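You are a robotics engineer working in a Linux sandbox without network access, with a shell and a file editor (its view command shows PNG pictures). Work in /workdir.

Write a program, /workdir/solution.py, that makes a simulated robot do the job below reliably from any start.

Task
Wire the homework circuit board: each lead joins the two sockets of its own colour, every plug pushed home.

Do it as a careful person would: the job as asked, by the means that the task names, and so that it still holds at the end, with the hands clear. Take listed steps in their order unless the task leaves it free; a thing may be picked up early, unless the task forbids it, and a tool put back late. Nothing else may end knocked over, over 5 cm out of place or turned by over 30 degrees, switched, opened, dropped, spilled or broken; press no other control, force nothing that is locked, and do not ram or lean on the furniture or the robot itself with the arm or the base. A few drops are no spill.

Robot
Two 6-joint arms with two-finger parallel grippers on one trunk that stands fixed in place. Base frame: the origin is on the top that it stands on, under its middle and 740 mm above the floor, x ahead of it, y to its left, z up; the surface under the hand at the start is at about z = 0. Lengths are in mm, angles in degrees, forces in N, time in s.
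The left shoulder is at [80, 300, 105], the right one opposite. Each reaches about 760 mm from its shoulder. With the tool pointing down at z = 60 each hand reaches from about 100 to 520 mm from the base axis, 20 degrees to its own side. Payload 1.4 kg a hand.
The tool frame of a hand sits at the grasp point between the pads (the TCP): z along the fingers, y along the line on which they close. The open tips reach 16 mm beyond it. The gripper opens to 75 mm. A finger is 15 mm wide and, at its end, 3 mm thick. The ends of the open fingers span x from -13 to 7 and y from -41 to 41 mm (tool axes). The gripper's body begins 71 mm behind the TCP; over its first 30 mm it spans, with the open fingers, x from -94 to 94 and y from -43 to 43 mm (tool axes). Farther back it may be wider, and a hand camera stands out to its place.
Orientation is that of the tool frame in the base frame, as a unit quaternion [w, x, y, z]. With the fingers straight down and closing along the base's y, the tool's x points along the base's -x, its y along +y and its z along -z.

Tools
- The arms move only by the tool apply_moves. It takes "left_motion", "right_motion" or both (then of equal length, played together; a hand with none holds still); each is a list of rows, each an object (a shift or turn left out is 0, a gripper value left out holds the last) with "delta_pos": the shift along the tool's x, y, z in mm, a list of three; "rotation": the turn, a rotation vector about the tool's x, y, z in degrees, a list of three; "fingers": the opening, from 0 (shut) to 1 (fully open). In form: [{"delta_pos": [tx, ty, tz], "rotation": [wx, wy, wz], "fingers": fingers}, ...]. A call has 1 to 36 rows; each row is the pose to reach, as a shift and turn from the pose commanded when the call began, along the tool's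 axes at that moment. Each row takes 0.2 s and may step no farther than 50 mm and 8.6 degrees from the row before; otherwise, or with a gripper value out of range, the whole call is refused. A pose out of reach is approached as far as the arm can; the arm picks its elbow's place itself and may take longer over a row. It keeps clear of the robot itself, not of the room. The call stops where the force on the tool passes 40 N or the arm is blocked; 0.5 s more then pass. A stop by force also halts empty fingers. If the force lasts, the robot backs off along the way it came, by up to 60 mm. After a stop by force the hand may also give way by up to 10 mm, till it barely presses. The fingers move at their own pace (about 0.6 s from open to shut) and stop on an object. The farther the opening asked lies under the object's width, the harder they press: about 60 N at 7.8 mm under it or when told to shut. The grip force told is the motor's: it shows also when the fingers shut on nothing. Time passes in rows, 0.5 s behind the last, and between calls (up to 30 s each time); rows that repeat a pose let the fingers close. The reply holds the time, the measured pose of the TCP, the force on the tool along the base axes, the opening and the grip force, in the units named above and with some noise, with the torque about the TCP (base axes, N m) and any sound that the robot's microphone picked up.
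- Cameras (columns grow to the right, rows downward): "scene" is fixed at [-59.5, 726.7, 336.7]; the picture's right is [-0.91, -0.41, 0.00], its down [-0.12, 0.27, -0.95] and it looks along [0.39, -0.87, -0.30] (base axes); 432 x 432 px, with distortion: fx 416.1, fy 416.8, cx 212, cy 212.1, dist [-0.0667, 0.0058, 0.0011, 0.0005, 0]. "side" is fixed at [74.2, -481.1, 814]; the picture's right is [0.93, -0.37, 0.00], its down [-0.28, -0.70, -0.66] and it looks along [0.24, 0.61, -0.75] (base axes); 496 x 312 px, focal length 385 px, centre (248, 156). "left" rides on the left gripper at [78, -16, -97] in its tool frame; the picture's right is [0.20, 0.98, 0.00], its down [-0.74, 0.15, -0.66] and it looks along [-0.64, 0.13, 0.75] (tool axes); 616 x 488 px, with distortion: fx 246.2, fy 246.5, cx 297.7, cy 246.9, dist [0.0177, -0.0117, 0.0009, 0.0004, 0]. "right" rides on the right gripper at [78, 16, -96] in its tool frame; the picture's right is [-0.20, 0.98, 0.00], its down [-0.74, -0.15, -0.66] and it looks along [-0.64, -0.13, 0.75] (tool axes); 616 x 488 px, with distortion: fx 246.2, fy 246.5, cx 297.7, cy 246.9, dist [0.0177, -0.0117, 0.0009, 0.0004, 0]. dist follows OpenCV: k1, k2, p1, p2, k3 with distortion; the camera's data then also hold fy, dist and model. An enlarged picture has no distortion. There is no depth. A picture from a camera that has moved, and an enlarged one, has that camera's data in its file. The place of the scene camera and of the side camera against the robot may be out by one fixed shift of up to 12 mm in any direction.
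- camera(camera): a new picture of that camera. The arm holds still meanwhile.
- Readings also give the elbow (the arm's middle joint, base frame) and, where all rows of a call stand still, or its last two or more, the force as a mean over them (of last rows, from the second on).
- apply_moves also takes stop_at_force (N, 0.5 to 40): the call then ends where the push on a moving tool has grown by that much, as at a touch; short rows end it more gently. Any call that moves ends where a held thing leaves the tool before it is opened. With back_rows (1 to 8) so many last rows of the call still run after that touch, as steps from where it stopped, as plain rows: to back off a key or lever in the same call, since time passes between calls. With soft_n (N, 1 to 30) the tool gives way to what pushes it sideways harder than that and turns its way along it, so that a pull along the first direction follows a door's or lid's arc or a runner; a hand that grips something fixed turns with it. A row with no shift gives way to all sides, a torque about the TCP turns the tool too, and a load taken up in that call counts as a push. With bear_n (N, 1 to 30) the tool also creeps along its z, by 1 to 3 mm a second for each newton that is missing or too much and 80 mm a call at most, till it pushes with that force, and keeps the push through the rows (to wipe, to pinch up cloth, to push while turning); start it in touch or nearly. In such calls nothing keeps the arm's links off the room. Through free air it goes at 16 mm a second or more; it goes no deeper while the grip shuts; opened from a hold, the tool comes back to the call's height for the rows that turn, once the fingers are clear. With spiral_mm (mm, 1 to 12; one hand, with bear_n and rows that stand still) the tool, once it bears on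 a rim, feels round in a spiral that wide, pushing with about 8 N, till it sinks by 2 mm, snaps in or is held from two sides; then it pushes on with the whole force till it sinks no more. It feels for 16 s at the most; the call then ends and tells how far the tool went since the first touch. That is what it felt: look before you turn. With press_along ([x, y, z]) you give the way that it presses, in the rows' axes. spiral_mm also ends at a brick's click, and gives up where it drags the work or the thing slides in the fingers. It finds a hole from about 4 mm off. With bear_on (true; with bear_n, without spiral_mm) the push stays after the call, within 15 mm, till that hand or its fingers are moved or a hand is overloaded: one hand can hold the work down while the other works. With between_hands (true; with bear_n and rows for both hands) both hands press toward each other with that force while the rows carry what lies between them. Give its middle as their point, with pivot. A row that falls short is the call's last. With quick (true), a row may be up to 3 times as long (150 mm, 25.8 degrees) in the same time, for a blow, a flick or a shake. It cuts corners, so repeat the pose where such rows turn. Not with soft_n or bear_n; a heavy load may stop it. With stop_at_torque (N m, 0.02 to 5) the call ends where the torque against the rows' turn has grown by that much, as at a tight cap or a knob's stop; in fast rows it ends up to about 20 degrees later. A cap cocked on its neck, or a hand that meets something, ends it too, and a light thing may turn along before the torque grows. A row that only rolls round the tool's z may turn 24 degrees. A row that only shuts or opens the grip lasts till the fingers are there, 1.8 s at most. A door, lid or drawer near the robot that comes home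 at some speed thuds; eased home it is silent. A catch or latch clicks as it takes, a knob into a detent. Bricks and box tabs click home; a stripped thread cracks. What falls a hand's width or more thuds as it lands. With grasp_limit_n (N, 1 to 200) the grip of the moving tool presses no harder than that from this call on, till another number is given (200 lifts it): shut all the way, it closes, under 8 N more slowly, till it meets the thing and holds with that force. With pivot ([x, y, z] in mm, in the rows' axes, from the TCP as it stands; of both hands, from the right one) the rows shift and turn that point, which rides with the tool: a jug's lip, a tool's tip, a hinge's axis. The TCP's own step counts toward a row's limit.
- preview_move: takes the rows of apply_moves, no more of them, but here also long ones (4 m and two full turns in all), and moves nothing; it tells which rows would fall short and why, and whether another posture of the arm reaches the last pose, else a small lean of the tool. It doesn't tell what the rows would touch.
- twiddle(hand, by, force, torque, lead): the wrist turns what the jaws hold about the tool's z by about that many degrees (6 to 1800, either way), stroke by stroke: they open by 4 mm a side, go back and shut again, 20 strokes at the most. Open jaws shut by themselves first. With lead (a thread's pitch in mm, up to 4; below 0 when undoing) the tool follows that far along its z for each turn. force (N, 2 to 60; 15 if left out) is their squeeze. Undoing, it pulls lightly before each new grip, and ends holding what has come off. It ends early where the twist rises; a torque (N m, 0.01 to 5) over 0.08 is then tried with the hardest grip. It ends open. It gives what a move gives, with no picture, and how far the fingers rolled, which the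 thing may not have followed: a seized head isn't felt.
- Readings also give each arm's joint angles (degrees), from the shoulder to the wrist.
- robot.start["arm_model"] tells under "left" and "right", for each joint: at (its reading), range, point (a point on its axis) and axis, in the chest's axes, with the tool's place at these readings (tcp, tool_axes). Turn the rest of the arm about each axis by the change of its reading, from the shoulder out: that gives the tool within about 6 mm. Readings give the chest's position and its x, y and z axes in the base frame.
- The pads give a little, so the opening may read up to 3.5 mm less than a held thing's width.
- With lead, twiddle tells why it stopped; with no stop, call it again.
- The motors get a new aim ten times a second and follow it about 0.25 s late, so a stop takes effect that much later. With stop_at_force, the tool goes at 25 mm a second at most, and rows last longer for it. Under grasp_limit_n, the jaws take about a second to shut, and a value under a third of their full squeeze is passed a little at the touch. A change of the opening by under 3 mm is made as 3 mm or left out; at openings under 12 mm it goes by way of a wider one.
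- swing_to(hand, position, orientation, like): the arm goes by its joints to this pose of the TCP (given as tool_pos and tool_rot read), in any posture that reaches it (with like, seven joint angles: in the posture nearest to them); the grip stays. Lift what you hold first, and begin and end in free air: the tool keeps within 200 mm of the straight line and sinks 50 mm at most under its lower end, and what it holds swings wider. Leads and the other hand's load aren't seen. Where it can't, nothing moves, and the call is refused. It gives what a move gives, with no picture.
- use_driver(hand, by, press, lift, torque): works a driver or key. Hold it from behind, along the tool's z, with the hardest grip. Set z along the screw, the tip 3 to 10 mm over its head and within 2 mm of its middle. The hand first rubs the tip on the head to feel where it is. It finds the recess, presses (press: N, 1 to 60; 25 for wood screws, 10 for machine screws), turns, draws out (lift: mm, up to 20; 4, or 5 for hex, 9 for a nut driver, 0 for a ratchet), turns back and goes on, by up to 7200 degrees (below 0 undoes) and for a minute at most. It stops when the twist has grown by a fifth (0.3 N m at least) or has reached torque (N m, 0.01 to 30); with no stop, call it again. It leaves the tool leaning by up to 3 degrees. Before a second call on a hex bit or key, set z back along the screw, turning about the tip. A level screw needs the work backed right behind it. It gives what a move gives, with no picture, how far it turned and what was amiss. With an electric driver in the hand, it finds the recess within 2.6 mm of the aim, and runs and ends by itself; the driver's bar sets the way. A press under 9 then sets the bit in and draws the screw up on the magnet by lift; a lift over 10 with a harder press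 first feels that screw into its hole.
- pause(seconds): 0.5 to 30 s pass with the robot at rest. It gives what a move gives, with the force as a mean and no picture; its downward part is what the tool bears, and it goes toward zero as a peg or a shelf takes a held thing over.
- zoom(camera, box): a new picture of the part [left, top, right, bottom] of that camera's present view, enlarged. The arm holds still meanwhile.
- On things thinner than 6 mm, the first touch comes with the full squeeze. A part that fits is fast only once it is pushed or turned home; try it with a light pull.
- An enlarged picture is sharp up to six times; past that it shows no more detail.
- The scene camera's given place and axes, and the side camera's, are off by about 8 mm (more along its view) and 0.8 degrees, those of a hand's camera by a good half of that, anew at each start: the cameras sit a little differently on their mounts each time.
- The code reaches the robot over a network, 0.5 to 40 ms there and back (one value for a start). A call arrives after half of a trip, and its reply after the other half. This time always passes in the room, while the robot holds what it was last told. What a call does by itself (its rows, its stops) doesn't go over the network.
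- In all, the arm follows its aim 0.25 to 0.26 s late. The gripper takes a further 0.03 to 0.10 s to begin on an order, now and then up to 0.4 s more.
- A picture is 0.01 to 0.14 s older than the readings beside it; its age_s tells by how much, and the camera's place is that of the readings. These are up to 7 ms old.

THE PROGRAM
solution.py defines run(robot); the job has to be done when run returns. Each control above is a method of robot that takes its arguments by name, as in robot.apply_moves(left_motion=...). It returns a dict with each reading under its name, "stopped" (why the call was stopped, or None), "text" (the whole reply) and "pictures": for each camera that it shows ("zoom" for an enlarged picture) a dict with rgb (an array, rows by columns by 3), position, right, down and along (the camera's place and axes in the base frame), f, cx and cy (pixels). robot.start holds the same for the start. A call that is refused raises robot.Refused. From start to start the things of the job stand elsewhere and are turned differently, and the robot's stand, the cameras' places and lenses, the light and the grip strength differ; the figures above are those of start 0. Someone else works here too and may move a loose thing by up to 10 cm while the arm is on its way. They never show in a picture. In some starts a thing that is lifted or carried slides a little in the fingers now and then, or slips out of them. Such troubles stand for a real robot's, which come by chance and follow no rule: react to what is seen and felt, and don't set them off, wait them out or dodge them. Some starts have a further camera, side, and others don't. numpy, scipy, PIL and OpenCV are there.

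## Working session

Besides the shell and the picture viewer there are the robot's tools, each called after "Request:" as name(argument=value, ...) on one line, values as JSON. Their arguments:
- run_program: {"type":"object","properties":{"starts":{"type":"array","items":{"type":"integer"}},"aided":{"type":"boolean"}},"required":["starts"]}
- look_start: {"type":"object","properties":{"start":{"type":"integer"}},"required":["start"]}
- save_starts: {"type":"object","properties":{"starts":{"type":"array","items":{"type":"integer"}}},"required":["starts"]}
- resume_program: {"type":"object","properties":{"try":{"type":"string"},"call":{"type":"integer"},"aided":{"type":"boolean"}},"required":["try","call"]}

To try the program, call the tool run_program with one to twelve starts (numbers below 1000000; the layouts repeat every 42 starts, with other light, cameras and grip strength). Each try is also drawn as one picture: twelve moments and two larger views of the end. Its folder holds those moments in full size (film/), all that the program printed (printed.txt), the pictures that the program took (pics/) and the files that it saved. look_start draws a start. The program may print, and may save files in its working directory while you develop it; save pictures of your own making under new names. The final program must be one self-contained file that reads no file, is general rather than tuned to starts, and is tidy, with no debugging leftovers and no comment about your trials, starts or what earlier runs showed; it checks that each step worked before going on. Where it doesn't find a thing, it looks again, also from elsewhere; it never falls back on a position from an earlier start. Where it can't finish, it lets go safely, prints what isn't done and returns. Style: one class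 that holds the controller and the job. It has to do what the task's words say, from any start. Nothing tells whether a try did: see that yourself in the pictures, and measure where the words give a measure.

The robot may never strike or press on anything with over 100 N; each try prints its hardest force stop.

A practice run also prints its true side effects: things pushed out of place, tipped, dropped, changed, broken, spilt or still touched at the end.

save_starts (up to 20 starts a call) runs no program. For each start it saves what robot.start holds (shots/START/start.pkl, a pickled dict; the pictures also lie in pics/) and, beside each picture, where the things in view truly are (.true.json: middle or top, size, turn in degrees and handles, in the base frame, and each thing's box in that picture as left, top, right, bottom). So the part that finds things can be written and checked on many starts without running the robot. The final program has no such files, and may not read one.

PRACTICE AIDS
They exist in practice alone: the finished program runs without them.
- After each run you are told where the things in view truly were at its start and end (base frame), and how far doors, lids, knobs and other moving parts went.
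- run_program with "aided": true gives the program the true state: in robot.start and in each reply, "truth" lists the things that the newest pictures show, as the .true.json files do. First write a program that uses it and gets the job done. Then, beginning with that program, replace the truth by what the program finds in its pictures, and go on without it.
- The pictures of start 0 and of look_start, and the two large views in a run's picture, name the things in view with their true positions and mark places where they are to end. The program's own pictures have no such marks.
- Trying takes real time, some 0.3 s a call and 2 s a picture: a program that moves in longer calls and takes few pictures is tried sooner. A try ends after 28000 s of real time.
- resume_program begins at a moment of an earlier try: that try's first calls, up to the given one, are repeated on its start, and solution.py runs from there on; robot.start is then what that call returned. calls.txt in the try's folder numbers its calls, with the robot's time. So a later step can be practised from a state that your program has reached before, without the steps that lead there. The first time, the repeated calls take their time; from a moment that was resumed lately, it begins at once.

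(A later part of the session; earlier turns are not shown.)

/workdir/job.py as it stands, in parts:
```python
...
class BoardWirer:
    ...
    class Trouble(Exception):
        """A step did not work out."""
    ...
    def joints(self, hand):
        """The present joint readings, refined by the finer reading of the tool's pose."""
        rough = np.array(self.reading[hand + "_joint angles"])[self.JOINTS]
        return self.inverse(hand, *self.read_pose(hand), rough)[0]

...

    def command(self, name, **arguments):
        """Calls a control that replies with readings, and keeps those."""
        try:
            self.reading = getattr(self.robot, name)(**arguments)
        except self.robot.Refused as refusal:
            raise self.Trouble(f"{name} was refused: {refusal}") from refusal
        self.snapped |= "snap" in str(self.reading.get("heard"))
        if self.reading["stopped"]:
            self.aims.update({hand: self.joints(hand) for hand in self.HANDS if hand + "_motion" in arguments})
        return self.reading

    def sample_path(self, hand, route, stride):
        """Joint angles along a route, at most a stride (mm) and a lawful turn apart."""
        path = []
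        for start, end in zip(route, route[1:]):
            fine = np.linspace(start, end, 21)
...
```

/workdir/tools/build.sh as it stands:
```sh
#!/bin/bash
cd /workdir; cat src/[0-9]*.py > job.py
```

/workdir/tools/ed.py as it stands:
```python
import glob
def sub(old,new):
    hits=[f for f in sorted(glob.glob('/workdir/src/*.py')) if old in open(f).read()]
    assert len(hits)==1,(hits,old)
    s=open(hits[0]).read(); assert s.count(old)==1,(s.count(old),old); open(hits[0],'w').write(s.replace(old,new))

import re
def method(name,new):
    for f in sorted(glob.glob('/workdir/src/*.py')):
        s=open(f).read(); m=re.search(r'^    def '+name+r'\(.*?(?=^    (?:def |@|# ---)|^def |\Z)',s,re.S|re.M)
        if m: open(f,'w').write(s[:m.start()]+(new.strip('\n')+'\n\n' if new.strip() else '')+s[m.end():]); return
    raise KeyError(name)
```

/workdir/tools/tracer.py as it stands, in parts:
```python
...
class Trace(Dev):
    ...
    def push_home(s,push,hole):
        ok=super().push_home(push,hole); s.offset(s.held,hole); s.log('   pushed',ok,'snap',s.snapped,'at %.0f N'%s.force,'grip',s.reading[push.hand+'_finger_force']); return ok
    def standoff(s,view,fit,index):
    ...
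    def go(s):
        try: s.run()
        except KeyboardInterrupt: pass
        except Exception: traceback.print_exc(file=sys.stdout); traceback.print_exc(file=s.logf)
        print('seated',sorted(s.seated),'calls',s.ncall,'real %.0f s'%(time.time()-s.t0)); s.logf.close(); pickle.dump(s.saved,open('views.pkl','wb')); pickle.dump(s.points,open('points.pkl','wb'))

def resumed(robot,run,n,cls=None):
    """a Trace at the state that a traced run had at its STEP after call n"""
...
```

```bash
cd /workdir && sed -n 80,102p tools/tracer.py; cat > solution.py <<'E'
import sys; sys.path.insert(0,'/workdir/tools')
from tracer import *
def run(robot):
    w=resumed(robot,'041_start94',435); w.limit=3; w.patience=6; w.go()
E
```

```text
        g=super().standoff(view,fit,index); tp=s.true_panel(); t=''
        if tp is not None:
            A=s.turn([0,0,tp[1]]); so=tp[0]+A@s.SOCKETS[index]
            c=[(b+4*d-so)@A for a,b,d,_ in s.true_plugs() if a==s.SOCKET_COLOURS[index]]
            if c: t=f'true gap {-min(c,key=np.linalg.norm)[0]-10:.1f} board {tp[0][:2]} {tp[1]}'
        s.log('CHECK',index,'gap',g if g is None else round(g,1),'fit',fit and fit.support,'rim',fit and fit.rims[index],t); return g
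    def step(s):
        if s.limit is not None and len(s.seated)>=s.limit or s.troubles>=s.patience: raise KeyboardInterrupt
        s.checkpoint()
        try: return super().step()
        except s.Trouble as t: s.log('TROUBLE',t); s.troubles+=1; raise
    def checkpoint(s):
        keep=('state','cov','aims','board_known','seated','mess','held','holder','setbacks','strikes','leeway','gaps','calibrated','failed_holds','repeats','mounts','chains')
        from types import SimpleNamespace
        import copy; d=copy.deepcopy({k:getattr(s,k) for k in keep}); d['hints']=[SimpleNamespace(colour=h.colour,centre=h.centre,score=h.score) for h in s.hints]
        d['start']={k:v for k,v in s.robot.start.items()} if s.ncall==0 else None; d['mess']=np.float16(s.mess)
        s.points[s.ncall]=d; s.log('STEP seated',sorted(s.seated))
    def go(s):
        try: s.run()
        except KeyboardInterrupt: pass
        except Exception: traceback.print_exc(file=sys.stdout); traceback.print_exc(file=s.logf)
        print('seated',sorted(s.seated),'calls',s.ncall,'real %.0f s'%(time.time()-s.t0)); s.logf.close(); pickle.dump(s.saved,open('views.pkl','wb')); pickle.dump(s.points,open('points.pkl','wb'))
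```

Request:
resume_program(try="041_start94", call=435, aided=true)

```text
start 94: the program ran to its end; ended at 609 s after 0 calls; force stops 0; side effects: none; picture: runs/042_start94/film.png
truly, at the start (base frame, mm): yellow test lead middle [129.0, 57.0, 6.0]; yellow banana plug middle [100.0, 181.0, 6.0], turned 6.0 degrees; yellow banana plug middle [140.0, 186.0, 6.0], turned 6.0 degrees; blue test lead middle [187.0, 36.0, 5.0]; blue banana plug middle [171.0, 162.0, 6.0], turned 0.0 degrees; blue banana plug middle [213.0, 162.0, 6.0], turned 0.0 degrees; red test lead middle [290.0, -165.0, 4.0]; red banana plug middle [176.0, -189.0, 6.0], turned 94.0 degrees; red banana plug middle [174.0, -148.0, 6.0], turned 94.0 degrees; black test lead middle [252.0, 48.0, 4.0]; black banana plug middle [240.0, 167.0, 6.0], turned 0.0 degrees; black banana plug middle [281.0, 166.0, 6.0], turned 0.0 degrees; homework circuit board middle [383.0, 44.0, 62.0], turned -82.0 degrees; yellow fish t-shirt middle [376.0, 578.0, 32.0], its own corners (two of the hem, then the upper outer ends) [[358.0, 569.0, 21.0], [379.0, 563.0, 1.0], [395.0, 638.0, 1.0], [400.0, 473.0, 8.0]], the middle of its top edge [438.0, 574.0, 1.0], 19% lying open
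truly, at the end (base frame, mm): yellow test lead middle [168.0, -21.0, 14.0]; yellow banana plug middle [226.0, 72.0, 14.0], turned -71.0 degrees; yellow banana plug middle [332.0, -26.0, 45.0], turned -81.0 degrees; blue test lead middle [257.0, 3.0, 24.0]; blue banana plug middle [309.0, 137.0, 45.0], turned -79.0 degrees; blue banana plug middle [338.0, -66.0, 45.0], turned -83.0 degrees; red test lead middle [290.0, -165.0, 4.0]; red banana plug middle [176.0, -189.0, 6.0], turned 94.0 degrees; red banana plug middle [174.0, -148.0, 6.0], turned 94.0 degrees; black test lead middle [244.0, -39.0, 18.0]; black banana plug middle [344.0, -107.0, 45.0], turned -82.0 degrees; black banana plug middle [321.0, 55.0, 45.0], turned -81.0 degrees; homework circuit board middle [383.0, 44.0, 62.0], turned -82.0 degrees; yellow fish t-shirt middle [376.0, 578.0, 32.0], its own corners (two of the hem, then the upper outer ends) [[358.0, 569.0, 21.0], [379.0, 563.0, 1.0], [395.0, 638.0, 1.0], [400.0, 473.0, 8.0]], the middle of its top edge [438.0, 574.0, 1.0], 19% lying open
seated [1, 3, 5, 6, 7] calls 435 real 0 s
```

```bash
cd /workdir && sed -i 's/w.limit=3/w.limit=6/' solution.py
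```

```text
(no output)
```

Request:
resume_program(try="041_start94", call=435, aided=true)

```text
start 94: the program ran to its end; ended at 778 s after 132 calls; force stops 0; side effects: none; picture: runs/043_start94/film.png
truly, at the start (base frame, mm): yellow test lead middle [129.0, 57.0, 6.0]; yellow banana plug middle [100.0, 181.0, 6.0], turned 6.0 degrees; yellow banana plug middle [140.0, 186.0, 6.0], turned 6.0 degrees; blue test lead middle [187.0, 36.0, 5.0]; blue banana plug middle [171.0, 162.0, 6.0], turned 0.0 degrees; blue banana plug middle [213.0, 162.0, 6.0], turned 0.0 degrees; red test lead middle [290.0, -165.0, 4.0]; red banana plug middle [176.0, -189.0, 6.0], turned 94.0 degrees; red banana plug middle [174.0, -148.0, 6.0], turned 94.0 degrees; black test lead middle [252.0, 48.0, 4.0]; black banana plug middle [240.0, 167.0, 6.0], turned 0.0 degrees; black banana plug middle [281.0, 166.0, 6.0], turned 0.0 degrees; homework circuit board middle [383.0, 44.0, 62.0], turned -82.0 degrees; yellow fish t-shirt middle [376.0, 578.0, 32.0], its own corners (two of the hem, then the upper outer ends) [[358.0, 569.0, 21.0], [379.0, 563.0, 1.0], [395.0, 638.0, 1.0], [400.0, 473.0, 8.0]], the middle of its top edge [438.0, 574.0, 1.0], 19% lying open
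truly, at the end (base frame, mm): yellow test lead middle [205.0, 51.0, 28.0]; yellow banana plug middle [304.0, 177.0, 45.0], turned -82.0 degrees; yellow banana plug middle [332.0, -26.0, 45.0], turned -82.0 degrees; blue test lead middle [265.0, 3.0, 28.0]; blue banana plug middle [309.0, 137.0, 45.0], turned -81.0 degrees; blue banana plug middle [338.0, -66.0, 45.0], turned -81.0 degrees; red test lead middle [290.0, -165.0, 4.0]; red banana plug middle [176.0, -189.0, 6.0], turned 94.0 degrees; red banana plug middle [174.0, -148.0, 6.0], turned 94.0 degrees; black test lead middle [242.0, -39.0, 22.0]; black banana plug middle [344.0, -107.0, 45.0], turned -82.0 degrees; black banana plug middle [321.0, 55.0, 45.0], turned -81.0 degrees; homework circuit board middle [383.0, 44.0, 62.0], turned -82.0 degrees; yellow fish t-shirt middle [376.0, 578.0, 32.0], its own corners (two of the hem, then the upper outer ends) [[358.0, 569.0, 21.0], [379.0, 563.0, 1.0], [395.0, 638.0, 1.0], [400.0, 473.0, 8.0]], the middle of its top edge [438.0, 574.0, 1.0], 19% lying open
the pin of the yellow plug did not meet the panel
seated [0, 1, 3, 5, 6, 7] calls 567 real 297 s
```

```bash
cd /workdir && grep -E "PLAN|picked|tip touch|TROUBLE|pushed|CHECK" runs/043_start94/trace.txt | cut -c1-170
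```

```text
[452 625s] PLAN yellow [225.  71.] left flip 0.0 skew 0.0 roll 0.0 tilt 35.0 ahead 11.2 open 25.0 cost 0.9 land None
[469 645s]   picked w 10.9 53.5 held [-2.7  0.  12.2]
[492 670s]     tip touch [15.7 -5.  17.8] axis [1.1 3.4] F [-1. -0.  1.] lag 2
[494 672s] TROUBLE the pin of the yellow plug did not meet the panel
[513 701s] PLAN yellow [208.  41.] left flip 0.0 skew 0.0 roll 0.0 tilt 30.0 ahead 10.0 open 25.0 cost 1.9 land None
[527 718s]   picked w 10.5 54.4 held [-4.9  0.  14.5]
[553 746s]     tip touch [-1.9 -0.3  4. ] axis [-0.4 -0.8] F [-7.  1. -1.] lag 21
[557 762s]    pushed True snap True at 13 N grip 54.2
[567 777s] CHECK 0 gap -0.5 fit 140 rim 19 true gap -0.3 board [333.5  37. ] 8.0
```

```bash
cd /workdir && cat src/30_camera.py src/40_panel.py
```

```text
    # ------------------------------------------------------------------ cameras

    @staticmethod
    def told_pose(picture):
        axes = np.array([picture["right"], picture["down"], picture["along"]]).T
        return np.array(picture["position"]), Rotation.from_matrix(axes).as_matrix()

    def read_mount(self, hand):
        """The place and axes of a hand's camera in its tool frame, as the robot tells them."""
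        pos, rot = self.read_pose(hand)
        place, axes = self.told_pose(self.robot.start["pictures"][hand])
        return (place - pos) @ rot, rot.T @ axes

    def snap(self, hand, box=None):
        """A picture of a hand's camera, or of a part of its view, with the posture it was taken in."""
        if box is None:
            data = self.robot.camera(camera=hand)["pictures"][hand]
        else:
            data = self.robot.zoom(camera=hand, box=[int(round(edge)) for edge in box])["pictures"]["zoom"]
        place, axes = self.told_pose(data)
        rot = axes @ self.mounts[hand][1].T
        pos = place - rot @ self.mounts[hand][0]
        view = self.make_view(hand, data, self.inverse(hand, pos, rot, self.joints(hand))[0])
        view.log = np.log(view.rgb.astype(np.float32) + 8)
        return view

    def make_view(self, hand, data, joints):
        lens = np.array([[data["f"], 0, data["cx"]], [0, data.get("fy", data["f"]), data["cy"]], [0, 0, 1.0]])
        dist = np.array(data.get("dist", np.zeros(5)), float)
        return self.place_view(SimpleNamespace(hand=hand, rgb=np.asarray(data["rgb"]), opening=self.width(hand),
                                               lens=lens, dist=dist, joints=joints))

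    def close_look(self, hand, point, reach, board=True):
        """An enlarged and painted view of what lies within reach of a point."""
        wide = self.make_view(hand, self.robot.start["pictures"][hand], self.joints(hand))
        size, distance = np.array(wide.rgb.shape[1::-1]), np.linalg.norm(point - wide.origin)
        half = np.clip(reach * wide.lens[0, 0] / distance, 41, 200) * size / size[1]
        middle = np.clip(self.project(wide, point), half, size - half)
        return self.paint(self.snap(hand, np.r_[middle - half, middle + half]), distance, board)

    def camera_in_tool(self, hand, state=None):
        error, (place, axes) = self.errors(hand, state), self.mounts[hand]
        return place + axes @ error.camera_shift, self.turn(error.camera_turn) @ axes

    def camera_pose(self, hand, joints, state=None):
        pos, rot = self.true_pose(hand, joints, state)
        place, axes = self.camera_in_tool(hand, state)
        return pos + rot @ place, rot @ axes

    def place_view(self, view):
        """Gives a view its true pose by the present calibration."""
        view.origin, view.axes = self.camera_pose(view.hand, view.joints)
        view.tool = self.true_pose(view.hand, view.joints)
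        return view

    @staticmethod
    def pixels(view, points):
        """Pixels of points given in the camera's frame."""
        depth = np.maximum(points[..., 2], 1e-3)
        x, y = points[..., 0] / depth, points[..., 1] / depth
        k1, k2, p1, p2, k3 = view.dist
        r2 = np.minimum(x * x + y * y, 3.0)
        gain = 1 + r2 * (k1 + r2 * (k2 + r2 * k3))
        u = x * gain + 2 * p1 * x * y + p2 * (r2 + 2 * x * x)
        v = y * gain + 2 * p2 * x * y + p1 * (r2 + 2 * y * y)
        return np.stack([view.lens[0, 0] * u + view.lens[0, 2], view.lens[1, 1] * v + view.lens[1, 2]], -1)

    def project(self, view, points):
        return self.pixels(view, (points - view.origin) @ view.axes)

    @staticmethod
    def inside(view, pixels, margin=1):
        height, width = view.rgb.shape[:2]
        return ((pixels > margin) & (pixels < (width - 1 - margin, height - 1 - margin))).all(-1)

    @staticmethod
    def sample(image, pixels):
        grid = np.clip(pixels.reshape(-1, pixels.shape[-2], 2), -9, 9000).astype(np.float32)
        values = cv2.remap(image, grid[..., 0], grid[..., 1], cv2.INTER_LINEAR, borderMode=cv2.BORDER_REPLICATE)
        return values.reshape(pixels.shape[:-1] + image.shape[2:])

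    @staticmethod
    def tint(log):
        """Redness, blueness and lightness from the logarithms of the colour channels."""
        return np.stack([log[..., 0] - log[..., 1], log[..., 2] - log[..., 1], 0.7 * log.mean(-1)], -1)

    def paint_tint(self, name):
        return self.tint(np.log(np.array(self.PAINT[name], np.float32) + 8))

    # ------------------------------------------------------------------ the panel

    def panel_outline(self):
        """Points on the rims of the discs and on the frame lines, with what is expected across them."""
        marks = []
        for index, centre in enumerate(self.SOCKETS):
            for angle in np.arange(24) * np.pi / 12:
                normal = np.array([0, np.cos(angle), np.sin(angle)])
                marks.append((centre + self.DISC_RADIUS * normal, normal, index))
            marks += [(centre + (0, across, height), self.UP, -1)
                      for across in np.linspace(-14, 14, 5) for height in self.FRAME_LINES]
        points, normals, discs = map(np.array, zip(*marks))
        contrast = [self.paint_tint(name) - self.paint_tint("panel") for name in self.SOCKET_COLOURS]
        channels = [{"yellow": 2, "blue": 0}.get(name, 1) for name in self.SOCKET_COLOURS]
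        return SimpleNamespace(points=points, normals=normals, discs=discs,
                               contrast=np.array(contrast + [self.UP])[discs], channel=np.array(channels + [1])[discs])

    def panel_guesses(self, view, distances, yaws):
        """The best places for the row of discs, by matching it on upright planes in front of the camera."""
        step = 4
        across, up = np.meshgrid(np.arange(-168.0, 169.0), np.arange(20.0, -21.0, -1))
        row = np.zeros(across.shape + (3,), np.float32) + self.paint_tint("panel")
        for centre, name in zip(self.SOCKETS, self.SOCKET_COLOURS):
            row[np.hypot(across + centre[1], up) < self.DISC_RADIUS] = self.paint_tint(name)
        row = cv2.GaussianBlur(row, (0, 0), step / 2)[::step, ::step].copy()
        image = cv2.GaussianBlur(self.tint(view.log), (0, 0), 1)
        across, up = np.meshgrid(np.arange(-480, 481, step), np.arange(64, -65, -step))
        plane = np.stack([0 * across, -across, up], -1)
        guesses = []
        for yaw in yaws:
            axes = self.turn([0, 0, yaw])
            for distance in distances:
                points = np.r_[view.origin[:2], self.SOCKET_HEIGHT] + (plane + (distance, 0, 0)) @ axes.T
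                scores = cv2.matchTemplate(self.sample(image, self.project(view, points)), row, cv2.TM_CCOEFF_NORMED)
                _, score, _, (column, line) = cv2.minMaxLoc(scores)
                guesses.append((score, points[line + row.shape[0] // 2, column + row.shape[1] // 2], axes))
        return [guess[1:] for guess in sorted(guesses, key=lambda guess: -guess[0])[:6]]

    def panel_edges(self, view, origin, axes, reach):
        """Seeks each outline point within reach of its place; gives which were found, and their rays."""
        outline, gap = self.outline, 6
        offsets = np.arange(-reach - 2, reach + 2.01, 0.25)
        points = (outline.points[:, None] + offsets[:, None] * outline.normals[:, None]) @ axes.T + origin
        pixels = self.pixels(view, points)
        found = (self.inside(view, pixels) & (points[..., 2] > 20)).all(1)
        logs, rows = self.sample(view.log, pixels), np.arange(len(points))
        grey = logs[rows, :, outline.channel]
        inner, outer = self.tint(logs[:, :-2 * gap]), self.tint(logs[:, 2 * gap:])
        pale = (np.abs(outer[..., 0]) < 0.35) & (np.abs(outer[..., 1] + 0.1) < 0.45)
        size = np.linalg.norm(outline.contrast, axis=1, keepdims=True)
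        along = ((inner - outer) * outline.contrast[:, None]).sum(-1) / size
        right_colour = (along > 0.8 * np.linalg.norm(inner - outer, axis=-1)) & (along > 0.25 * size)
        rise = np.exp(grey[:, gap + 2:2 - gap]) - np.exp(grey[:, gap - 2:-gap - 2])
        before, middle, after = grey[:, :-2 * gap], grey[:, gap:-gap], grey[:, 2 * gap:]
        dark_line = (np.minimum(before, after) - middle > 0.04) & (np.abs(before - after) < 0.25)
        scores = pale * np.where(outline.discs[:, None] >= 0, right_colour * rise,
                                 dark_line * ((before + after) / 2 - middle))
        peak, best = scores.argmax(1), scores.max(1)
        close = np.abs(np.arange(scores.shape[1]) - peak[:, None]) <= gap
        weights = np.maximum(scores - 0.6 * best[:, None], 0) * close
        offset = weights @ offsets[gap:-gap] / (weights.sum(1) + 1e-9)
        found &= (best > 0) & (peak > 0) & (peak < scores.shape[1] - 1)
        return found, (outline.points + offset[:, None] * outline.normals) @ axes.T + origin

    def fit_panel(self, view, origin, axes):
        """Fits the panel's pose in the camera's frame, from a guess in the base frame."""
        outline, pivot = self.outline, np.array([0.0, 0.0, 150.0])
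        origin, axes = (origin - view.origin) @ view.axes, view.axes.T @ axes
        prior = np.diag(np.r_[[15.0] * 3, [3.0] * 3] ** -2)

        def moved(change):
            turn = self.turn(change[3:])
            return turn @ (origin - pivot) + pivot + change[:3], turn @ axes

        def misses(change, rays, chosen):
            centre, frame = moved(change)
            eye, rays, discs = -centre @ frame, rays[chosen] @ frame, outline.discs[chosen]
            hits = eye - rays * eye[0] / rays[:, :1]
            return np.where(discs >= 0, np.linalg.norm(hits - self.SOCKETS[discs], axis=1) - self.DISC_RADIUS,
                            hits[:, 2] - outline.points[chosen, 2])

        change = np.zeros(6)
        for reach in (8.0, 5.0, 3.0, 1.5):
            found, rays = self.panel_edges(view, *moved(change), reach)
            chosen = found & ((outline.discs >= 0) | (reach <= 3))
            if chosen.sum() < 20:
                return None
            for step in range(5):
                miss, jac = self.jacobian(lambda c: misses(c, rays, chosen), change)
                weights = 4 / (1 + (miss / max(0.3, reach / (2 + step))) ** 2) ** 2
                information = jac.T @ (jac * weights[:, None])
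                change -= np.linalg.solve(information + prior, jac.T @ (weights * miss) + prior @ change)
        good = np.flatnonzero(chosen)[np.abs(misses(change, rays, chosen)) < 0.6]
        rims = np.bincount(outline.discs[good] + 1, minlength=9)[1:]
        if (rims >= 10).sum() < 2 or len(good) < max(45, 0.6 * chosen.sum()):
            return None
        centre, frame = moved(change)
        return SimpleNamespace(origin=centre, axes=frame, pivot=pivot, support=len(good), rims=rims,
                               cov=np.linalg.inv(information / 2 + prior))

    def search_panel(self, view):
        """Finds the panel anywhere in a view; three discs must be there, as two colours occur twice."""
        fits = [self.fit_panel(view, *guess)
                for guess in self.panel_guesses(view, 110 * 1.04 ** np.arange(40), range(-42, 43, 6))]
        fits = [fit for fit in fits if fit and (fit.rims >= 10).sum() >= 3]
        return max(fits, key=lambda fit: fit.support, default=None)

    # ------------------------------------------------------------------ calibration

    def absorb(self, mismatch, noise):
        """Updates the calibration and the panel's pose so that a mismatch goes toward zero."""
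        state = self.state
        for _ in range(2):
            miss, jac = self.jacobian(mismatch, state)
            gain = self.cov @ jac.T @ np.linalg.inv(jac @ self.cov @ jac.T + noise)
            state = self.state - gain @ (miss + jac @ (self.state - state))
        self.state, self.cov = state, self.cov - gain @ jac @ self.cov

    def loosen_panel(self, shift, turn):
        """Allows for the board having moved on the table."""
        self.cov[[-4, -3, -1], [-4, -3, -1]] += np.array([shift, shift, turn]) ** 2

    def see_panel(self, view):
        """Measures the panel in a view and learns from it. Gives the fit, or None if it is not seen."""
        fit = self.fit_panel(view, *self.panel()) if self.board_known else None
        if fit is None or fit.support < 90:
            fit = max(filter(None, [fit, self.search_panel(view)]), key=lambda f: f.support, default=None)
        self.panel_seen = fit is not None
        if fit is None:
            return None

        def mismatch(state):
            eye, eye_axes = self.camera_pose(view.hand, view.joints, state)
            origin, axes = self.panel(state)
            turn = eye_axes.T @ axes @ fit.axes.T
            shift = (origin - eye) @ eye_axes - fit.pivot - turn @ (fit.origin - fit.pivot)
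            return np.r_[shift, self.turn_vector(turn)]

        noise = fit.cov + np.diag(np.r_[[0.8] * 3, [0.25] * 3] ** 2)
        miss, jac = self.jacobian(mismatch, self.state)
        if not self.board_known or miss @ np.linalg.solve(jac @ self.cov @ jac.T + noise, miss) > 30:
            seen = view.origin + view.axes @ fit.origin
            self.state[[-4, -3, -1]] = *seen[:2], self.bearing(view.axes @ fit.axes[:, 0])
            self.loosen_panel(50.0, 10.0)
        self.absorb(mismatch, noise)
        self.board_known = True
        self.place_view(view)
        return fit

    def see_fingers(self, views):
        """Places the camera against the fingers, by the outline that stays the same in several views."""
        view = views[0]
        corners = self.FINGER_OUTLINE + (0, view.opening / 2, 0)
        pieces = [a + (b - a) * (np.arange(count)[:, None] + 0.5) / count
                  for a, b, count in zip(corners, corners[1:], (14, 6, 2, 12, 6))]
        ways = np.repeat(self.unit(np.diff(corners, axis=0)), [len(piece) for piece in pieces], axis=0)
        points = np.vstack(pieces + [piece * (1, -1, 1) for piece in pieces])
        ways = np.vstack([ways, ways * (-1, 1, -1)])
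        greys = [cv2.GaussianBlur(seen.log.mean(-1), (0, 0), 0.7) for seen in views]
        slopes = np.median(np.gradient(greys, axis=(2, 1)), axis=1).transpose(1, 2, 0).astype(np.float32)

        def expected(state, shift=0.0):
            place, axes = self.camera_in_tool(view.hand, state)
            return self.pixels(view, (points + shift - place) @ axes)

        normals = self.unit(expected(self.state, 0.1 * ways) - expected(self.state))[:, ::-1] * (1, -1)
        axes, steps = self.camera_in_tool(view.hand)[1], np.arange(-10, 10.1, 0.5)
        shifts = np.array([axes @ (x, y, z) for x in steps for y in steps for z in (-6, -3, 0, 3, 6)])
        trials = expected(self.state, shifts[:, None])
        pixels = trials[np.minimum((self.sample(slopes, trials) * normals).sum(-1), 0.08).sum(-1).argmax()]
        offsets = np.arange(-2.5, 2.51, 0.25)
        rise = (self.sample(slopes, pixels[:, None] + offsets[:, None] * normals[:, None]) * normals[:, None]).sum(-1)
        weights = np.maximum(rise - 0.6 * rise.max(1, keepdims=True), 0) + 1e-9
        edges = pixels + (weights @ offsets / weights.sum(1))[:, None] * normals
        clear = rise.max(1) > 0.03
        if clear.mean() < 0.7:
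            return False
        self.absorb(lambda state: ((expected(state) - edges) * normals).sum(1)[clear], np.eye(clear.sum()) * 0.8 ** 2)
        return True

    def find_board(self, hand):
        """Looks for the board from one high place after another."""
        side = 1 if hand == "left" else -1
        for x, y, z, heading in ((250, 150, 215, -8), (210, 60, 200, 5), (230, 260, 215, -25), (190, 200, 190, 0)):
            pos = np.array([x, side * y, z], float)
            self.travel(hand, pos, self.attitude(side * heading + (side < 0) * 12, 36), lowest=150.0)
            view = self.snap(hand)
            if self.see_panel(view):
                return view
        raise self.Trouble("the board is not to be seen")

    def confirm_board(self):
        """Seeks the board afresh if the latest look did not show it."""
        if not self.panel_seen:
            hand = min(self.HANDS, key=self.parked)
            self.park(self.other(hand))
            self.find_board(hand)

    def calibrate(self, hand):
        """Views the panel in varied postures to learn the arm's joint offsets and the camera's place."""
        side = 1 if hand == "left" else -1
        views = [self.find_board(hand)]
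        # Each stand: distance in front of the panel, place along it, height, heading and tilt.
        stands = [(130, -60, 130, 10, 15), (100, -40, 110, 35, 38), (150, 110, 120, -35, 8),
                  (90, 120, 110, -25, 42), (110, 40, 90, 0, 30), (160, 0, 150, 30, 25)]
        for ahead, along, height, heading, tilt in stands:
            origin, axes = self.panel()
            rot = self.attitude(self.state[-1] + side * heading, tilt)
            for nearer in range(0, 200, 25):
                pos = origin * (1, 1, 0) + axes @ (-ahead, side * (along + nearer), height)
                if self.solve(hand, pos, rot)[1] > 4 and self.clearance(pos, rot, self.FULL_OPENING) > 25:
                    self.travel(hand, pos, rot)
                    views.append(self.snap(hand))
                    self.see_panel(views[-1])
                    break
        if len(views) < 3 or not self.see_fingers(views):
            raise self.Trouble(f"the {hand} camera does not show its fingers")

    def leave_start(self, hand):
        """Rises clear of anything on the table, then draws back."""
        pos, rot = self.pose(hand)
        self.move(hand, np.r_[pos[:2], 142.0], rot @ self.turn([0, -3, 0]), opening=self.FULL_OPENING)
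        self.move(hand, np.array([pos[0] - 40, pos[1], 185.0]), self.attitude(0, 12), stride=25.0)
```

```bash
cd /workdir && cat src/60_find.py src/70_plan.py
```

```text
    # ------------------------------------------------------------------ finding plugs

    def overlook(self, point, height=150.0, whim=0.0):
        """Takes a camera to where it looks steeply down on a point, and gives its view. Whim varies the stand."""
        heading, tilt, lower, ahead = self.combinations(range(-150, 151, 15), (3, 12), (0, 25, 50), (55, 85, 120))
        rot = self.attitude(heading, tilt)
        pos = point * (1, 1, 0) - ahead[:, None] * self.towards(heading) - rot @ (78, 0, -97) * (1, 1, 0)
        pos[:, 2] = height - lower
        costs = (np.abs(heading - self.state[-1]) / 60 + tilt / 15 + lower / 40 + np.abs(ahead - 85) / 60
                 + whim * self.dice.random(len(tilt)))
        costs = np.where(self.clearance(pos, rot, self.FULL_OPENING) > 18, costs, np.inf)
        costs = [np.where(self.solve(hand, pos, rot)[1] > 4, costs + 0.8 * self.parked(hand), np.inf)
                 for hand in self.HANDS]
        side, best = np.unravel_index(np.argmin(costs), np.shape(costs))
        if not np.isfinite(costs[side][best]):
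            return None
        hand = self.HANDS[side]
        self.park(self.other(hand))
        route = self.route_to(hand, self.solve(hand, pos[best], rot[best])[0], 100.0, self.FULL_OPENING)
        if route is None:
            return None
        self.glide(hand, route, 35.0, self.FULL_OPENING)
        view = self.snap(hand)
        self.loosen_panel(2.0, 0.7)
        self.see_panel(view)
        return view

    def note_table(self, view):
        """Renews the map of the table and the hints at plugs wherever a view shows the table well."""
        self.paint(view, view.origin[2])

        def shown(points):
            return self.level(view, "black", points)[1] & (self.unit(view.origin - points)[..., 2] > 0.55)

        levels = [self.level(view, colour, self.table_grid + 2 * self.UP)[0] for colour in view.maps]
        self.mess = np.where(shown(self.table_grid), np.max(levels, axis=0), self.mess)
        found = self.spot_plugs(view)
        self.hints = found + [hint for hint in self.hints if not shown(hint.centre[None])[0] and not any(
            plug.colour == hint.colour and np.linalg.norm(plug.centre - hint.centre) < 20 for plug in found)]
        return found

    def inspect(self, view, hint):
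        """The plug that a close look shows near a hint, or None."""
        plugs = [plug for plug in self.spot_plugs(view, [hint.colour])
                 if plug.score > 0.65 and np.linalg.norm(plug.centre - hint.centre) < 28]
        return min(plugs, key=lambda plug: np.linalg.norm(plug.centre - hint.centre), default=None)

    def urgent(self, plug):
        """Whether a loose plug should go first, as it lies where one in a socket could come to hang over it."""
        origin, axes = self.panel()
        return self.setbacks[plug.colour] < 2 and bool((np.abs((plug.centre - origin) @ axes)[:2] < (70, 190)).all())

    def survey_foot(self):
        """Looks for plugs all along the foot of the panel."""
        for along in (-120, 0, 120):
            origin, axes = self.panel()
            view = self.overlook(origin + axes @ (-45, along, 0))
            if view:
                self.note_table(view)

    def search_points(self):
        """Places to look down on, one after another, so that the whole table is seen."""
        origin, axes = self.panel()
        before = [origin + axes @ (-120, along, 0) for along in (90, -110)]
        beside = [origin + axes @ (30, along, 0) for along in (260, -260)]
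        spread = [(200, 180, 0), (230, -90, 0), (300, 350, 0), (330, -240, 0), (110, 110, 0), (110, -110, 0)]
        return before + [np.array(point, float) for point in spread] + beside

    def find_plugs(self, colour):
        """Looks round till it has seen loose plugs of a colour from close by."""
        points, visited = self.search_points(), []
        while True:
            hinted = [hint for hint in self.hints if hint.colour == colour
                      and sum(np.linalg.norm(hint.centre - seen) < 45 for seen in visited) < 2]
            hint = max(hinted, key=lambda hint: hint.score + 3 * self.urgent(hint), default=None)
            if not (hint or points):
                for index in self.free_sockets(colour):
                    self.check_sockets([index])
                raise self.Trouble(f"no loose {colour} plug is to be seen")
            visited.append(hint.centre if hint else points.pop(0) * (1, 1, 0))
            view = self.overlook(visited[-1], whim=min(len(visited) - 1 + self.setbacks[colour], 3) / 2)
            if view is None:
                continue
            near = [seen for seen in self.note_table(view)
                    if seen.colour == colour and self.unit(view.origin - seen.centre)[2] > 0.7]
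            if hint and all(np.linalg.norm(seen.centre - hint.centre) > 28 for seen in near):
                near.append(hint)
            plugs = [self.inspect(self.close_look(view.hand, seen.centre, 55.0), seen)
                     for seen in sorted(near, key=lambda seen: -seen.score)[:4]]
            self.hints = [old for old in self.hints if not any(old is seen for seen in near)]
            plugs = sorted(filter(None, plugs), key=lambda plug: -plug.score)[:len(self.free_sockets(colour))]
            self.hints += plugs
            if plugs:
                return plugs

    # ------------------------------------------------------------------ planning

    def free_sockets(self, colour):
        return [i for i, name in enumerate(self.SOCKET_COLOURS) if name == colour and i not in self.seated]

    def lead_in_fingers(self, tilt):
        """How far the middle of a gripped barrel should lie ahead of the TCP."""
        return 2.5 + 0.25 * np.clip(tilt, -15.0, self.PUSH_TILT)

    @staticmethod
    def grasp(hand, colour, centre, axis):
        """A plug in a hand's tool frame, its axis as taken, the edges seen of it since and the socket it is in."""
        return SimpleNamespace(hand=hand, colour=colour, centre=centre, axis=axis, taken_axis=axis, edges=[],
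                               index=None)

    def usual_grip(self, hand, colour):
        """A plug as it is taken for pushing."""
        rot = self.attitude(0, self.PUSH_TILT)
        centre = (self.lead_in_fingers(self.PUSH_TILT), 0, self.RADIUS - self.fingertip_depth(rot)) @ rot
        return self.grasp(hand, colour, centre, rot[0])

    def socket_pose(self, grip, socket, gap, roll, dip=0.0):
        """The tool's pose with the pin of a held plug a gap in front of a socket, dipping by an angle."""
        axes = self.panel()[1]
        rot = self.attitude(self.state[-1], np.degrees(np.arctan2(grip.axis[2], -grip.axis[0])), roll)
        rot = self.turn(dip * axes[:, 1]) @ self.align(rot @ grip.axis, axes[:, 0]) @ rot
        return socket - gap * axes[:, 0] - rot @ self.tip(grip), rot

    def hold_options(self, hand):
        """All the ways in which a hand can press on a bare place of the board's top."""
        origin, axes = self.panel()
        spot, heading, tilt = self.combinations(range(len(self.BARE_SPOTS)), range(-120, 121, 15), range(4, 61, 8))
        spot, rot, corner = spot.astype(int), self.attitude(heading, tilt), self.FINGER_OUTLINE[2]
        pos = origin + self.BARE_SPOTS[spot] @ axes.T - rot @ corner
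        gap = self.clearance(pos, rot, 0.0, body=False)
        good = (gap > 6) & (self.clearance(pos + 8 * self.UP, rot, 0.0) > 4)
        spot, tilt, pos, rot, gap = spot[good], tilt[good], pos[good], rot[good], gap[good]
        joints, room = self.solve(hand, pos, rot)
        force = np.minimum(self.strength(hand, joints, -rot[:, 2], corner), self.HOLD_FORCE)
        loaded = joints + self.strain(hand, joints, -force[:, None] * rot[:, 2], corner)
        room = np.minimum.reduce([room, self.room(hand, loaded), self.solve(hand, pos + 50 * self.UP, rot)[1] + 2])
        cost = ((self.HOLD_FORCE - force) / 5 + tilt / 90 + np.maximum(12 - room, 0) / 10 + np.maximum(12 - gap, 0) / 5
                - self.BARE_SPOTS[spot, 0] / 30 + np.maximum(40 - joints[:, 4], 0) / 20
                + 2 * self.failed_holds[hand][spot])
        good = room > 3
        return SimpleNamespace(hand=hand, spot=spot[good], rot=rot[good], joints=joints[good], loaded=loaded[good],
                               force=force[good], cost=cost[good])

    def plan_push(self, grip, index, holds):
        """The best way for one hand to push a plug into a socket while the other holds the board, or None."""
        hand, best = grip.hand, None
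        under = self.socket(index) - 25 * self.panel()[1][:, 0]
        overhang = sum(max(70 - np.linalg.norm((hint.centre - under)[:2]), 0) for hint in self.hints) / 10
        for roll in (0.0, -15.0, 15.0, -30.0, 30.0):
            poses = [self.socket_pose(grip, self.socket(index), gap, roll) for gap in (self.FRONT - self.TIP, 25.0)]
            joints, room = self.solve(hand, *map(np.array, zip(*poses)))
            loaded = joints[0] + self.strain(hand, joints[0], 22.0 * grip.axis, self.tip(grip))
            room = min(room.min(), self.room(hand, loaded))
            if room < 3 or self.clearance(*poses[0], 12.0) < -4 or not len(holds.cost):
                continue
            gaps = np.min([self.arm_gap(holds.hand, mine, theirs) for mine, theirs in
                           ((holds.joints, joints[0]), (holds.joints, joints[1]), (holds.loaded, loaded))], axis=0)
            costs = (holds.cost + np.abs(self.BARE_SPOTS[holds.spot, 1] - self.SOCKETS[index, 1]) / 60 + abs(roll) / 40
                     + np.maximum(45 - gaps, 0) / 10 + max(12 - room, 0) / 6 + np.where(gaps > 18, 0, np.inf))
            choice = costs.argmin()
            if costs[choice] < (best.cost if best else np.inf):
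                best = SimpleNamespace(hand=hand, index=index, roll=roll, cost=costs[choice], holder=holds.hand,
                                       spot=holds.spot[choice], rot=holds.rot[choice], force=holds.force[choice],
                                       overhang=overhang)
        return best

    def plan_pushes(self, colour):
        """For each hand that can do it, its best push into a free socket of a colour."""
        pushes = {}
        for hand in self.HANDS:
            holds = self.hold_options(self.other(hand))
            plans = [self.plan_push(self.usual_grip(hand, colour), index, holds) for index in self.free_sockets(colour)]
            if any(plans):
                pushes[hand] = min(filter(None, plans), key=lambda plan: plan.cost)
        return pushes

    def fingertip_depth(self, rot, opening=0.0):
        """How far the lowest fingertip lies under the TCP."""
        return opening / 2 * np.abs(rot[..., 2, 1]) - (rot[..., 2, :] @ self.FINGER_OUTLINE[:3].T).min(-1)

    def grip_pose(self, centre, heading, tilt, ahead, roll=0.0, opening=0.0):
        """The tool's pose round a lying barrel, with a fingertip on the table."""
        rot = self.attitude(heading, tilt, roll)
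        height = self.fingertip_depth(rot, opening)
        aside = (self.RADIUS - height) * np.tan(np.radians(roll))
        pos = (centre - np.asarray(ahead)[..., None] * self.towards(heading)
               + aside[..., None] * self.towards(heading + 90))
        pos[..., 2] = height
        return pos, rot

    def grip_cost(self, hand, pos, rot, opening, least_gap):
        """How cramped the joints and the hand are at these grip poses and above them; infinite where too much so."""
        room = np.minimum(self.solve(hand, pos, rot)[1], self.solve(hand, pos + 45 * self.UP, rot)[1])
        gap = np.minimum(self.clearance(pos, rot, opening), self.clearance(pos + 45 * self.UP, rot, opening))
        above = (self.hull_points(pos, rot, opening)[..., 2] - self.hull[:, 3])[..., self.hull[:, 2] < -40].min(-1)
        costs = (np.maximum(10 - room, 0) / 6 + np.maximum(10 - gap, 0) / 4
                 + np.maximum(45 - self.foot_gap(pos, rot), 0) / 20)
        return np.where((room > 3) & (gap > least_gap) & (above > 8), costs, np.inf)

    def crowding(self, plug, pos, rot, opening):
        """How much of the table that the fingertips land on and sweep is taken up by other things."""
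        along, across = self.combinations(np.linspace(-2, 6, 5), (-1, -0.85, -0.7, -0.55, 0.55, 0.7, 0.85, 1))
        corner = (pos + rot @ self.FINGER_OUTLINE[2]) * (1, 1, 0) + 2 * self.UP
        side = rot[:, None, :, 1]
        points = (corner[:, None] + along[:, None] * np.cross(side, self.UP)
                  + np.multiply.outer(opening / 2 + 4, across)[..., None] * side)
        sight = self.unit(plug.view.origin - points)
        own = self.segment_distance(points + sight * (4 / sight[..., 2:]), plug, -22, 14) < 7.5
        levels = np.max([self.level(plug.view, colour, points)[0] for colour in plug.view.maps], axis=0)
        return np.where(own, 0, levels).mean(-1)

    def plan_grips(self, plug, hand, odd):
        """The ways in which a hand can take a lying plug, the best first. Odd ones are askew, or lean far."""
        if odd:
            choices = (-25, -12, 2, 12, 22, 35, 44), 0, (19,), (-40, -20, 0, 20, 40), (-20, 0, 20)
        else:
            choices = (2, 12, 22, 30, 35, 40), (-3, 0, 2), (19, 25), 0, 0
        flip, tilt, offset, width, skew, roll = self.combinations((0, 180), *choices)
        heading, ahead = self.bearing(plug.axis) + flip + skew, self.lead_in_fingers(tilt) + offset
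        opening = width + 0.4 * np.abs(skew)
        pos, rot = self.grip_pose(plug.centre, heading, tilt, ahead, roll, opening)
        direct = (flip == 0) & (tilt + 1.5 * offset >= 30) & (not odd)
        costs = (self.grip_cost(hand, pos, rot, opening, 2.0) + 8 * self.crowding(plug, pos, rot, opening)
                 + np.abs(offset) / 10 + (width < 25) * 0.3 + np.abs(skew) / 40 + np.abs(roll) / 20
                 + np.where(direct, np.abs(tilt - self.PUSH_TILT) / 15, np.abs(tilt) / 40)
                 + self.dice.random(len(tilt)) * min(self.setbacks[plug.colour], 4) / 2)
        return [SimpleNamespace(hand=hand, plug=plug, flip=flip[i], skew=skew[i], tilt=tilt[i], roll=roll[i],
                                ahead=ahead[i], opening=opening[i], pose=(pos[i], rot[i]), direct=direct[i],
                                cost=costs[i], landing=None) for i in np.argsort(costs) if np.isfinite(costs[i])]

    def clutter(self, points):
        """The cost of laying a plug at these points for the leads near them."""
        taken = cv2.dilate(np.uint8(self.mess > 0.4), np.ones((3, 3)))
        free = np.minimum(cv2.distanceTransform(1 - taken, cv2.DIST_L2, 5), 100) * self.CELL
        return np.maximum(40 - self.sample(free, (points - self.table_grid[0, 0])[:, 1::-1] / self.CELL), 0) / 7

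    def beside(self, grip):
        """The pose for laying a plug down unturned on the freest place close to where it was taken, or None."""
        distance, bearing = self.combinations((30, 45, 60), range(0, 360, 20))
        shifts = distance[:, None] * self.towards(bearing)
        centre, pos, rot = grip.plug.centre + shifts, grip.pose[0] + shifts, np.array([grip.pose[1]] * len(shifts))
        costs = (self.grip_cost(grip.hand, pos, rot, 25.0, 2.0) + self.clutter(centre) + distance / 40
                 + np.maximum(65 - self.obstacle_distance(centre), 0) / 15 + self.dice.random(len(shifts)))
        return (pos[costs.argmin()], grip.pose[1]) if np.isfinite(costs.min()) else None

    def landings(self, plug, pushes):
        """Free places and headings for a plug, from which a hand can take it for pushing, with their costs."""
        x, y, heading = self.combinations(range(150, 520, 35), range(-270, 430, 35), range(-120, 121, 20))
        centre = np.stack([x, y, 0 * x + self.RADIUS], -1)
        origin, axes = self.panel()
        good = (self.obstacle_distance(centre) > 65) & ((centre - origin) @ axes[:, 0] < -40)
        for index in self.seated:
            if self.SOCKET_COLOURS[index] == plug.colour:
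                good &= np.linalg.norm(centre - self.socket(index), axis=1) < 0.75 * self.CORD_LENGTH
        centre, heading = centre[good], heading[good]
        costs = np.full(len(heading), np.inf)
        for hand, push in pushes.items():
            poses = [self.grip_pose(centre, heading + spring, self.PUSH_TILT, 10.0) for spring in (-25, 25)]
            room = np.min([np.minimum(self.solve(hand, *pose)[1], self.foot_gap(*pose) / 3) for pose in poses], axis=0)
            costs = np.minimum(costs, np.where(room > 0, np.maximum(14 - room, 0) / 6 + push.cost / 3, np.inf))
        good = np.isfinite(costs)
        costs += self.clutter(centre) + np.linalg.norm(centre - plug.centre, axis=1) / 120
        return centre[good], heading[good], costs[good]

    def plan_landing(self, grip, landings):
        """Completes a grip with the best place where the hand can lay the plug down. Gives whether there is one."""
        centre, heading, costs = landings
        if not len(costs):
            return False
        turn = self.wrap(heading - self.bearing(grip.plug.axis))
        heading = heading + np.clip(0.2 * turn, -20, 20)        # the cord springs part of the way back
        pos, rot = self.grip_pose(centre, heading + grip.flip, grip.tilt, grip.ahead)
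        costs = (costs + np.abs(turn) / 90 + self.grip_cost(grip.hand, pos, rot, 25.0, 15.0)
                 + self.dice.random(len(costs)) * min(self.setbacks[grip.plug.colour], 4) / 2)
        for best in np.argsort(costs)[:8]:
            if np.isfinite(costs[best]) and self.permitted(grip.hand, pos[best], rot[best]):
                grip.landing, grip.cost = (pos[best], rot[best]), grip.cost + costs[best]
                return True
        return False

    def first_permitted(self, grips):
        """The first grip, of a few with different attitudes, that the robot lets its hand come down to."""
        tried = set()
        for grip in grips:
            attitude = grip.hand, id(grip.plug), grip.flip, grip.skew, grip.tilt, grip.roll
            if attitude not in tried and len(tried) < 12:
                tried.add(attitude)
                if self.permitted(grip.hand, *grip.pose):
                    return grip
        return None

    def plan(self, plugs):
        """The best grip on one of these plugs: to push it in, or to lay it down afresh where that keeps failing."""
        colour = plugs[0].colour
        pushes, landings, possible = self.plan_pushes(colour), {}, []
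        if not pushes:
            raise self.Trouble(f"no hand can reach a free {colour} socket")
        for odd in (False, True):
            lists = [self.plan_grips(plug, hand, odd) for plug in plugs for hand in self.HANDS]
            direct = [grip for grips in lists for grip in grips if grip.direct and grip.hand in pushes]
            best = self.first_permitted(sorted(direct, key=lambda grip: grip.cost + pushes[grip.hand].cost / 3))
            if best and self.strikes[colour] % 4 < 2:
                return best
            for grips, flip in ((grips, flip) for grips in lists for flip in (0, 180)):
                grip = self.first_permitted(grip for grip in grips if grip.flip == flip and not (best and grip.direct))
                if grip and id(grip.plug) not in landings:
                    landings[id(grip.plug)] = self.landings(grip.plug, pushes)
                if grip and self.plan_landing(grip, landings[id(grip.plug)]):
                    possible.append(grip)
            if best or possible and (odd or self.setbacks[colour] < 2):
                return min(possible, key=lambda grip: grip.cost, default=best)
        raise self.Trouble(f"no hand can take a {colour} plug where it lies")
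```

```bash
cd /workdir && sed -n 1,32p tools/tracer.py | cut -c1-220; grep -n "self.command(" job.py; python3 - <<'E'
import re,ast
src=open('/workdir/job.py').read()
t=ast.parse(src)
cls=[n for n in t.body if isinstance(n,ast.ClassDef)][0]
names=[n.name for n in cls.body if isinstance(n,ast.FunctionDef)]
for n in cls.body:
    if isinstance(n,ast.Assign):
        for tg in n.targets: names+= [e.id for e in ast.walk(tg) if isinstance(e,ast.Name)]
print('unused:',[n for n in names if len(re.findall(r'\b'+n+r'\b',src))<2])
E
python3 -m pyflakes job.py 2>&1 | head
```

```text
"""verbose subclass for practice runs (not part of the final program)"""
import sys,time,traceback,pickle; sys.path.insert(0,'/workdir/tools')
from dev import *
class Trace(Dev):
    limit=None; troubles=0; patience=99
    def __init__(s,robot):
        s.logf=open('trace.txt','w'); s.t0=time.time(); s.saved=[]; s.points={}; super().__init__(robot)
    def log(s,*a):
        print(f'[{s.ncall} {s.reading["time_s"]:.0f}s]',*a,file=s.logf); s.logf.flush()
    def st(s,h):
        r=s.reading; p,R=s.pose(h); return f'pos {p} w {r[h+"_width"]} F {r[h+"_ft_force"]} T {r[h+"_ft_torque"]}'
    def tp(s,colour,near):
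        c=[(np.linalg.norm(b-near),b,s.bearing(d),t) for a,b,d,t in s.true_plugs() if a==colour]
        if not c: return ''
        c=min(c,key=lambda x:x[0]); return f'true {c[1]} {c[2]:.0f} tilt {c[3]}'
    def command(s,name,**k):
        r=super().command(name,**k)
        extra={a:b for a,b in r.items() if not a.startswith(('left_','right_','chest','text','pictures','truth','time','stopped','left joints','right joints','stops so'))}
        if r['stopped'] or extra: s.log('    reply',r['stopped'],extra)
        return r
    def snap(s,hand,box=None):
        v=super().snap(hand,box); v.n=s.ncall
        s.saved.append(dict(n=s.ncall,hand=hand,joints=v.joints,opening=v.opening,state=s.state.copy(),seated=set(s.seated),other=s.joints(s.other(hand)),
                            held=s.held and (s.held.colour,s.held.centre.copy(),s.held.axis.copy()),truth=s.true_plugs(),board=s.true_panel()))
        return v
    def note_table(s,view):
        f=super().note_table(view); s.log('survey',view.hand,view.tool[0].round(),' '.join(f'{p.colour}({p.centre[0]:.0f},{p.centre[1]:.0f},{s.bearing(p.axis):.0f}|{p.score:.2f})' for p in f)); return f
    def inspect(s,view,hint):
        p=super().inspect(view,hint)
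        s.log('  inspect',hint.colour,hint.centre[:2].round(),'->',p and f'{p.centre} {s.bearing(p.axis):.0f} score {p.score:.2f} sup {p.support:.2f}',s.tp(hint.colour,hint.centre)); return p
    def plan(s,plugs):
        g=super().plan(plugs)
382:            reply = self.command("apply_moves", **{hand + "_motion": rows})
491:        self.command("apply_moves", **{hand + "_motion": [{"fingers": opening / self.FULL_OPENING}] * 2})
unused: ['__init__']
python3.13: No module named pyflakes
```

```bash
cd /workdir && cat tools/dev.py | head -40; python3 - <<'E'
import sys; sys.path.insert(0,'tools')
from ed import *
method('command','''    def command(self, name, **arguments):
        """Calls one of the robot's controls and gives its reply."""
        try:
            return getattr(self.robot, name)(**arguments)
        except self.robot.Refused as refusal:
            raise self.Trouble(f"{name} was refused: {refusal}") from refusal

    def send(self, hand, rows):
        """Plays rows with one hand and keeps the readings. Gives why the move was stopped, or None."""
        self.reading = self.command("apply_moves", **{hand + "_motion": rows})
        self.snapped |= "snap" in str(self.reading.get("heard"))
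        if self.reading["stopped"]:
            self.aims[hand] = self.joints(hand)
        return self.reading["stopped"]
''')
sub('''            reply = self.command("apply_moves", **{hand + "_motion": rows})
            if reply["stopped"]:
                raise self.Trouble(f"the {hand} hand was {reply['stopped']}")
''','''            if self.send(hand, rows):
                raise self.Trouble(f"the {hand} hand was {self.reading['stopped']}")
''')
sub('''        self.command("apply_moves", **{hand + "_motion": [{"fingers": opening / self.FULL_OPENING}] * 2})
''','''        self.send(hand, [{"fingers": opening / self.FULL_OPENING}] * 2)
''')
sub('''self.robot.camera(camera=hand)["pictures"][hand]''','''self.command("camera", camera=hand)["pictures"][hand]''')
sub('''self.robot.zoom(camera=hand, box=''','''self.command("zoom", camera=hand, box=''')
E
bash tools/build.sh; sed -n '/def command/,/def sample_path/p' job.py
```

```text
"""dev helpers (not part of the final program)"""
import sys, time, pickle, traceback
import numpy as np
sys.path.insert(0,'/workdir'); sys.path.insert(0,'/workdir/tools')
np.set_printoptions(precision=1,suppress=True,linewidth=170)
from job import BoardWirer
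class Dev(BoardWirer):
    def __init__(s,robot):
        s.truth={}; s.views=[]; s.ncall=0
        outer=s
        class Wrap:
            start=robot.start; Refused=robot.Refused
            def __getattr__(w,name):
                f=getattr(robot,name)
                def g(**k):
                    outer.ncall+=1
                    r=f(**k); outer.note(r); return r
                return g
        s.note(robot.start)
        super().__init__(Wrap())
    def note(s,r):
        if 'truth' in r and r['truth']:
            t=r['truth']; t=t['things'] if isinstance(t,dict) else t
            s.last_truth=t
            for th in t:
                if 'circuit board' in th['name']: s.truth['board']=th
    def true_panel(s):
        b=s.truth.get('board')
        if b is None: return None
        yaw=b['yaw']+90; return np.r_[b['centre'][:2],44.]+s.turn([0,0,yaw])@[-50,0,0],yaw
    def true_plugs(s):
        out=[]
        for th in getattr(s,'last_truth',[]):
            if 'banana' in th['name']:
                d=s.towards(np.array(th['yaw']+90.)); out.append((th['name'].split()[0],np.array(th['centre'])-4*d,d,th['tilt']))
        return out
    def report(s,tag=''):
        tp=s.true_panel(); sd=np.sqrt(np.diag(s.cov))
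        print(f'[{s.ncall}] {tag} panel',s.state[-4:],'sd',sd[-4:],'true',tp)
        for i,h in enumerate(s.HANDS):
    def command(self, name, **arguments):
        """Calls one of the robot's controls and gives its reply."""
        try:
            return getattr(self.robot, name)(**arguments)
        except self.robot.Refused as refusal:
            raise self.Trouble(f"{name} was refused: {refusal}") from refusal

    def send(self, hand, rows):
        """Plays rows with one hand and keeps the readings. Gives why the move was stopped, or None."""
        self.reading = self.command("apply_moves", **{hand + "_motion": rows})
        self.snapped |= "snap" in str(self.reading.get("heard"))
        if self.reading["stopped"]:
            self.aims[hand] = self.joints(hand)
        return self.reading["stopped"]

    def sample_path(self, hand, route, stride):
```

```bash
cd /workdir && sed -i 's/self\.snapped/self.clicked/g' src/*.py && sed -i 's/s\.snapped/s.clicked/g' tools/tracer.py && python3 - <<'E'
p='/workdir/tools/tracer.py'; s=open(p).read()
s=s.replace("""        r=super().command(name,**k)
""","""        r=super().command(name,**k)
        if name!='apply_moves': return r
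""")
open(p,'w').write(s)
E
bash tools/build.sh && cp job.py solution.py && python3 -c "import solution" && awk 'length>120' solution.py | wc -l && grep -nE "open\(|truth|pickle|import " solution.py; cp job.py runs/job_044.py; wc -l solution.py
```

```text
0
10:from types import SimpleNamespace
12:import cv2
13:import numpy as np
14:from scipy.spatial.transform import Rotation
1868 solution.py
```

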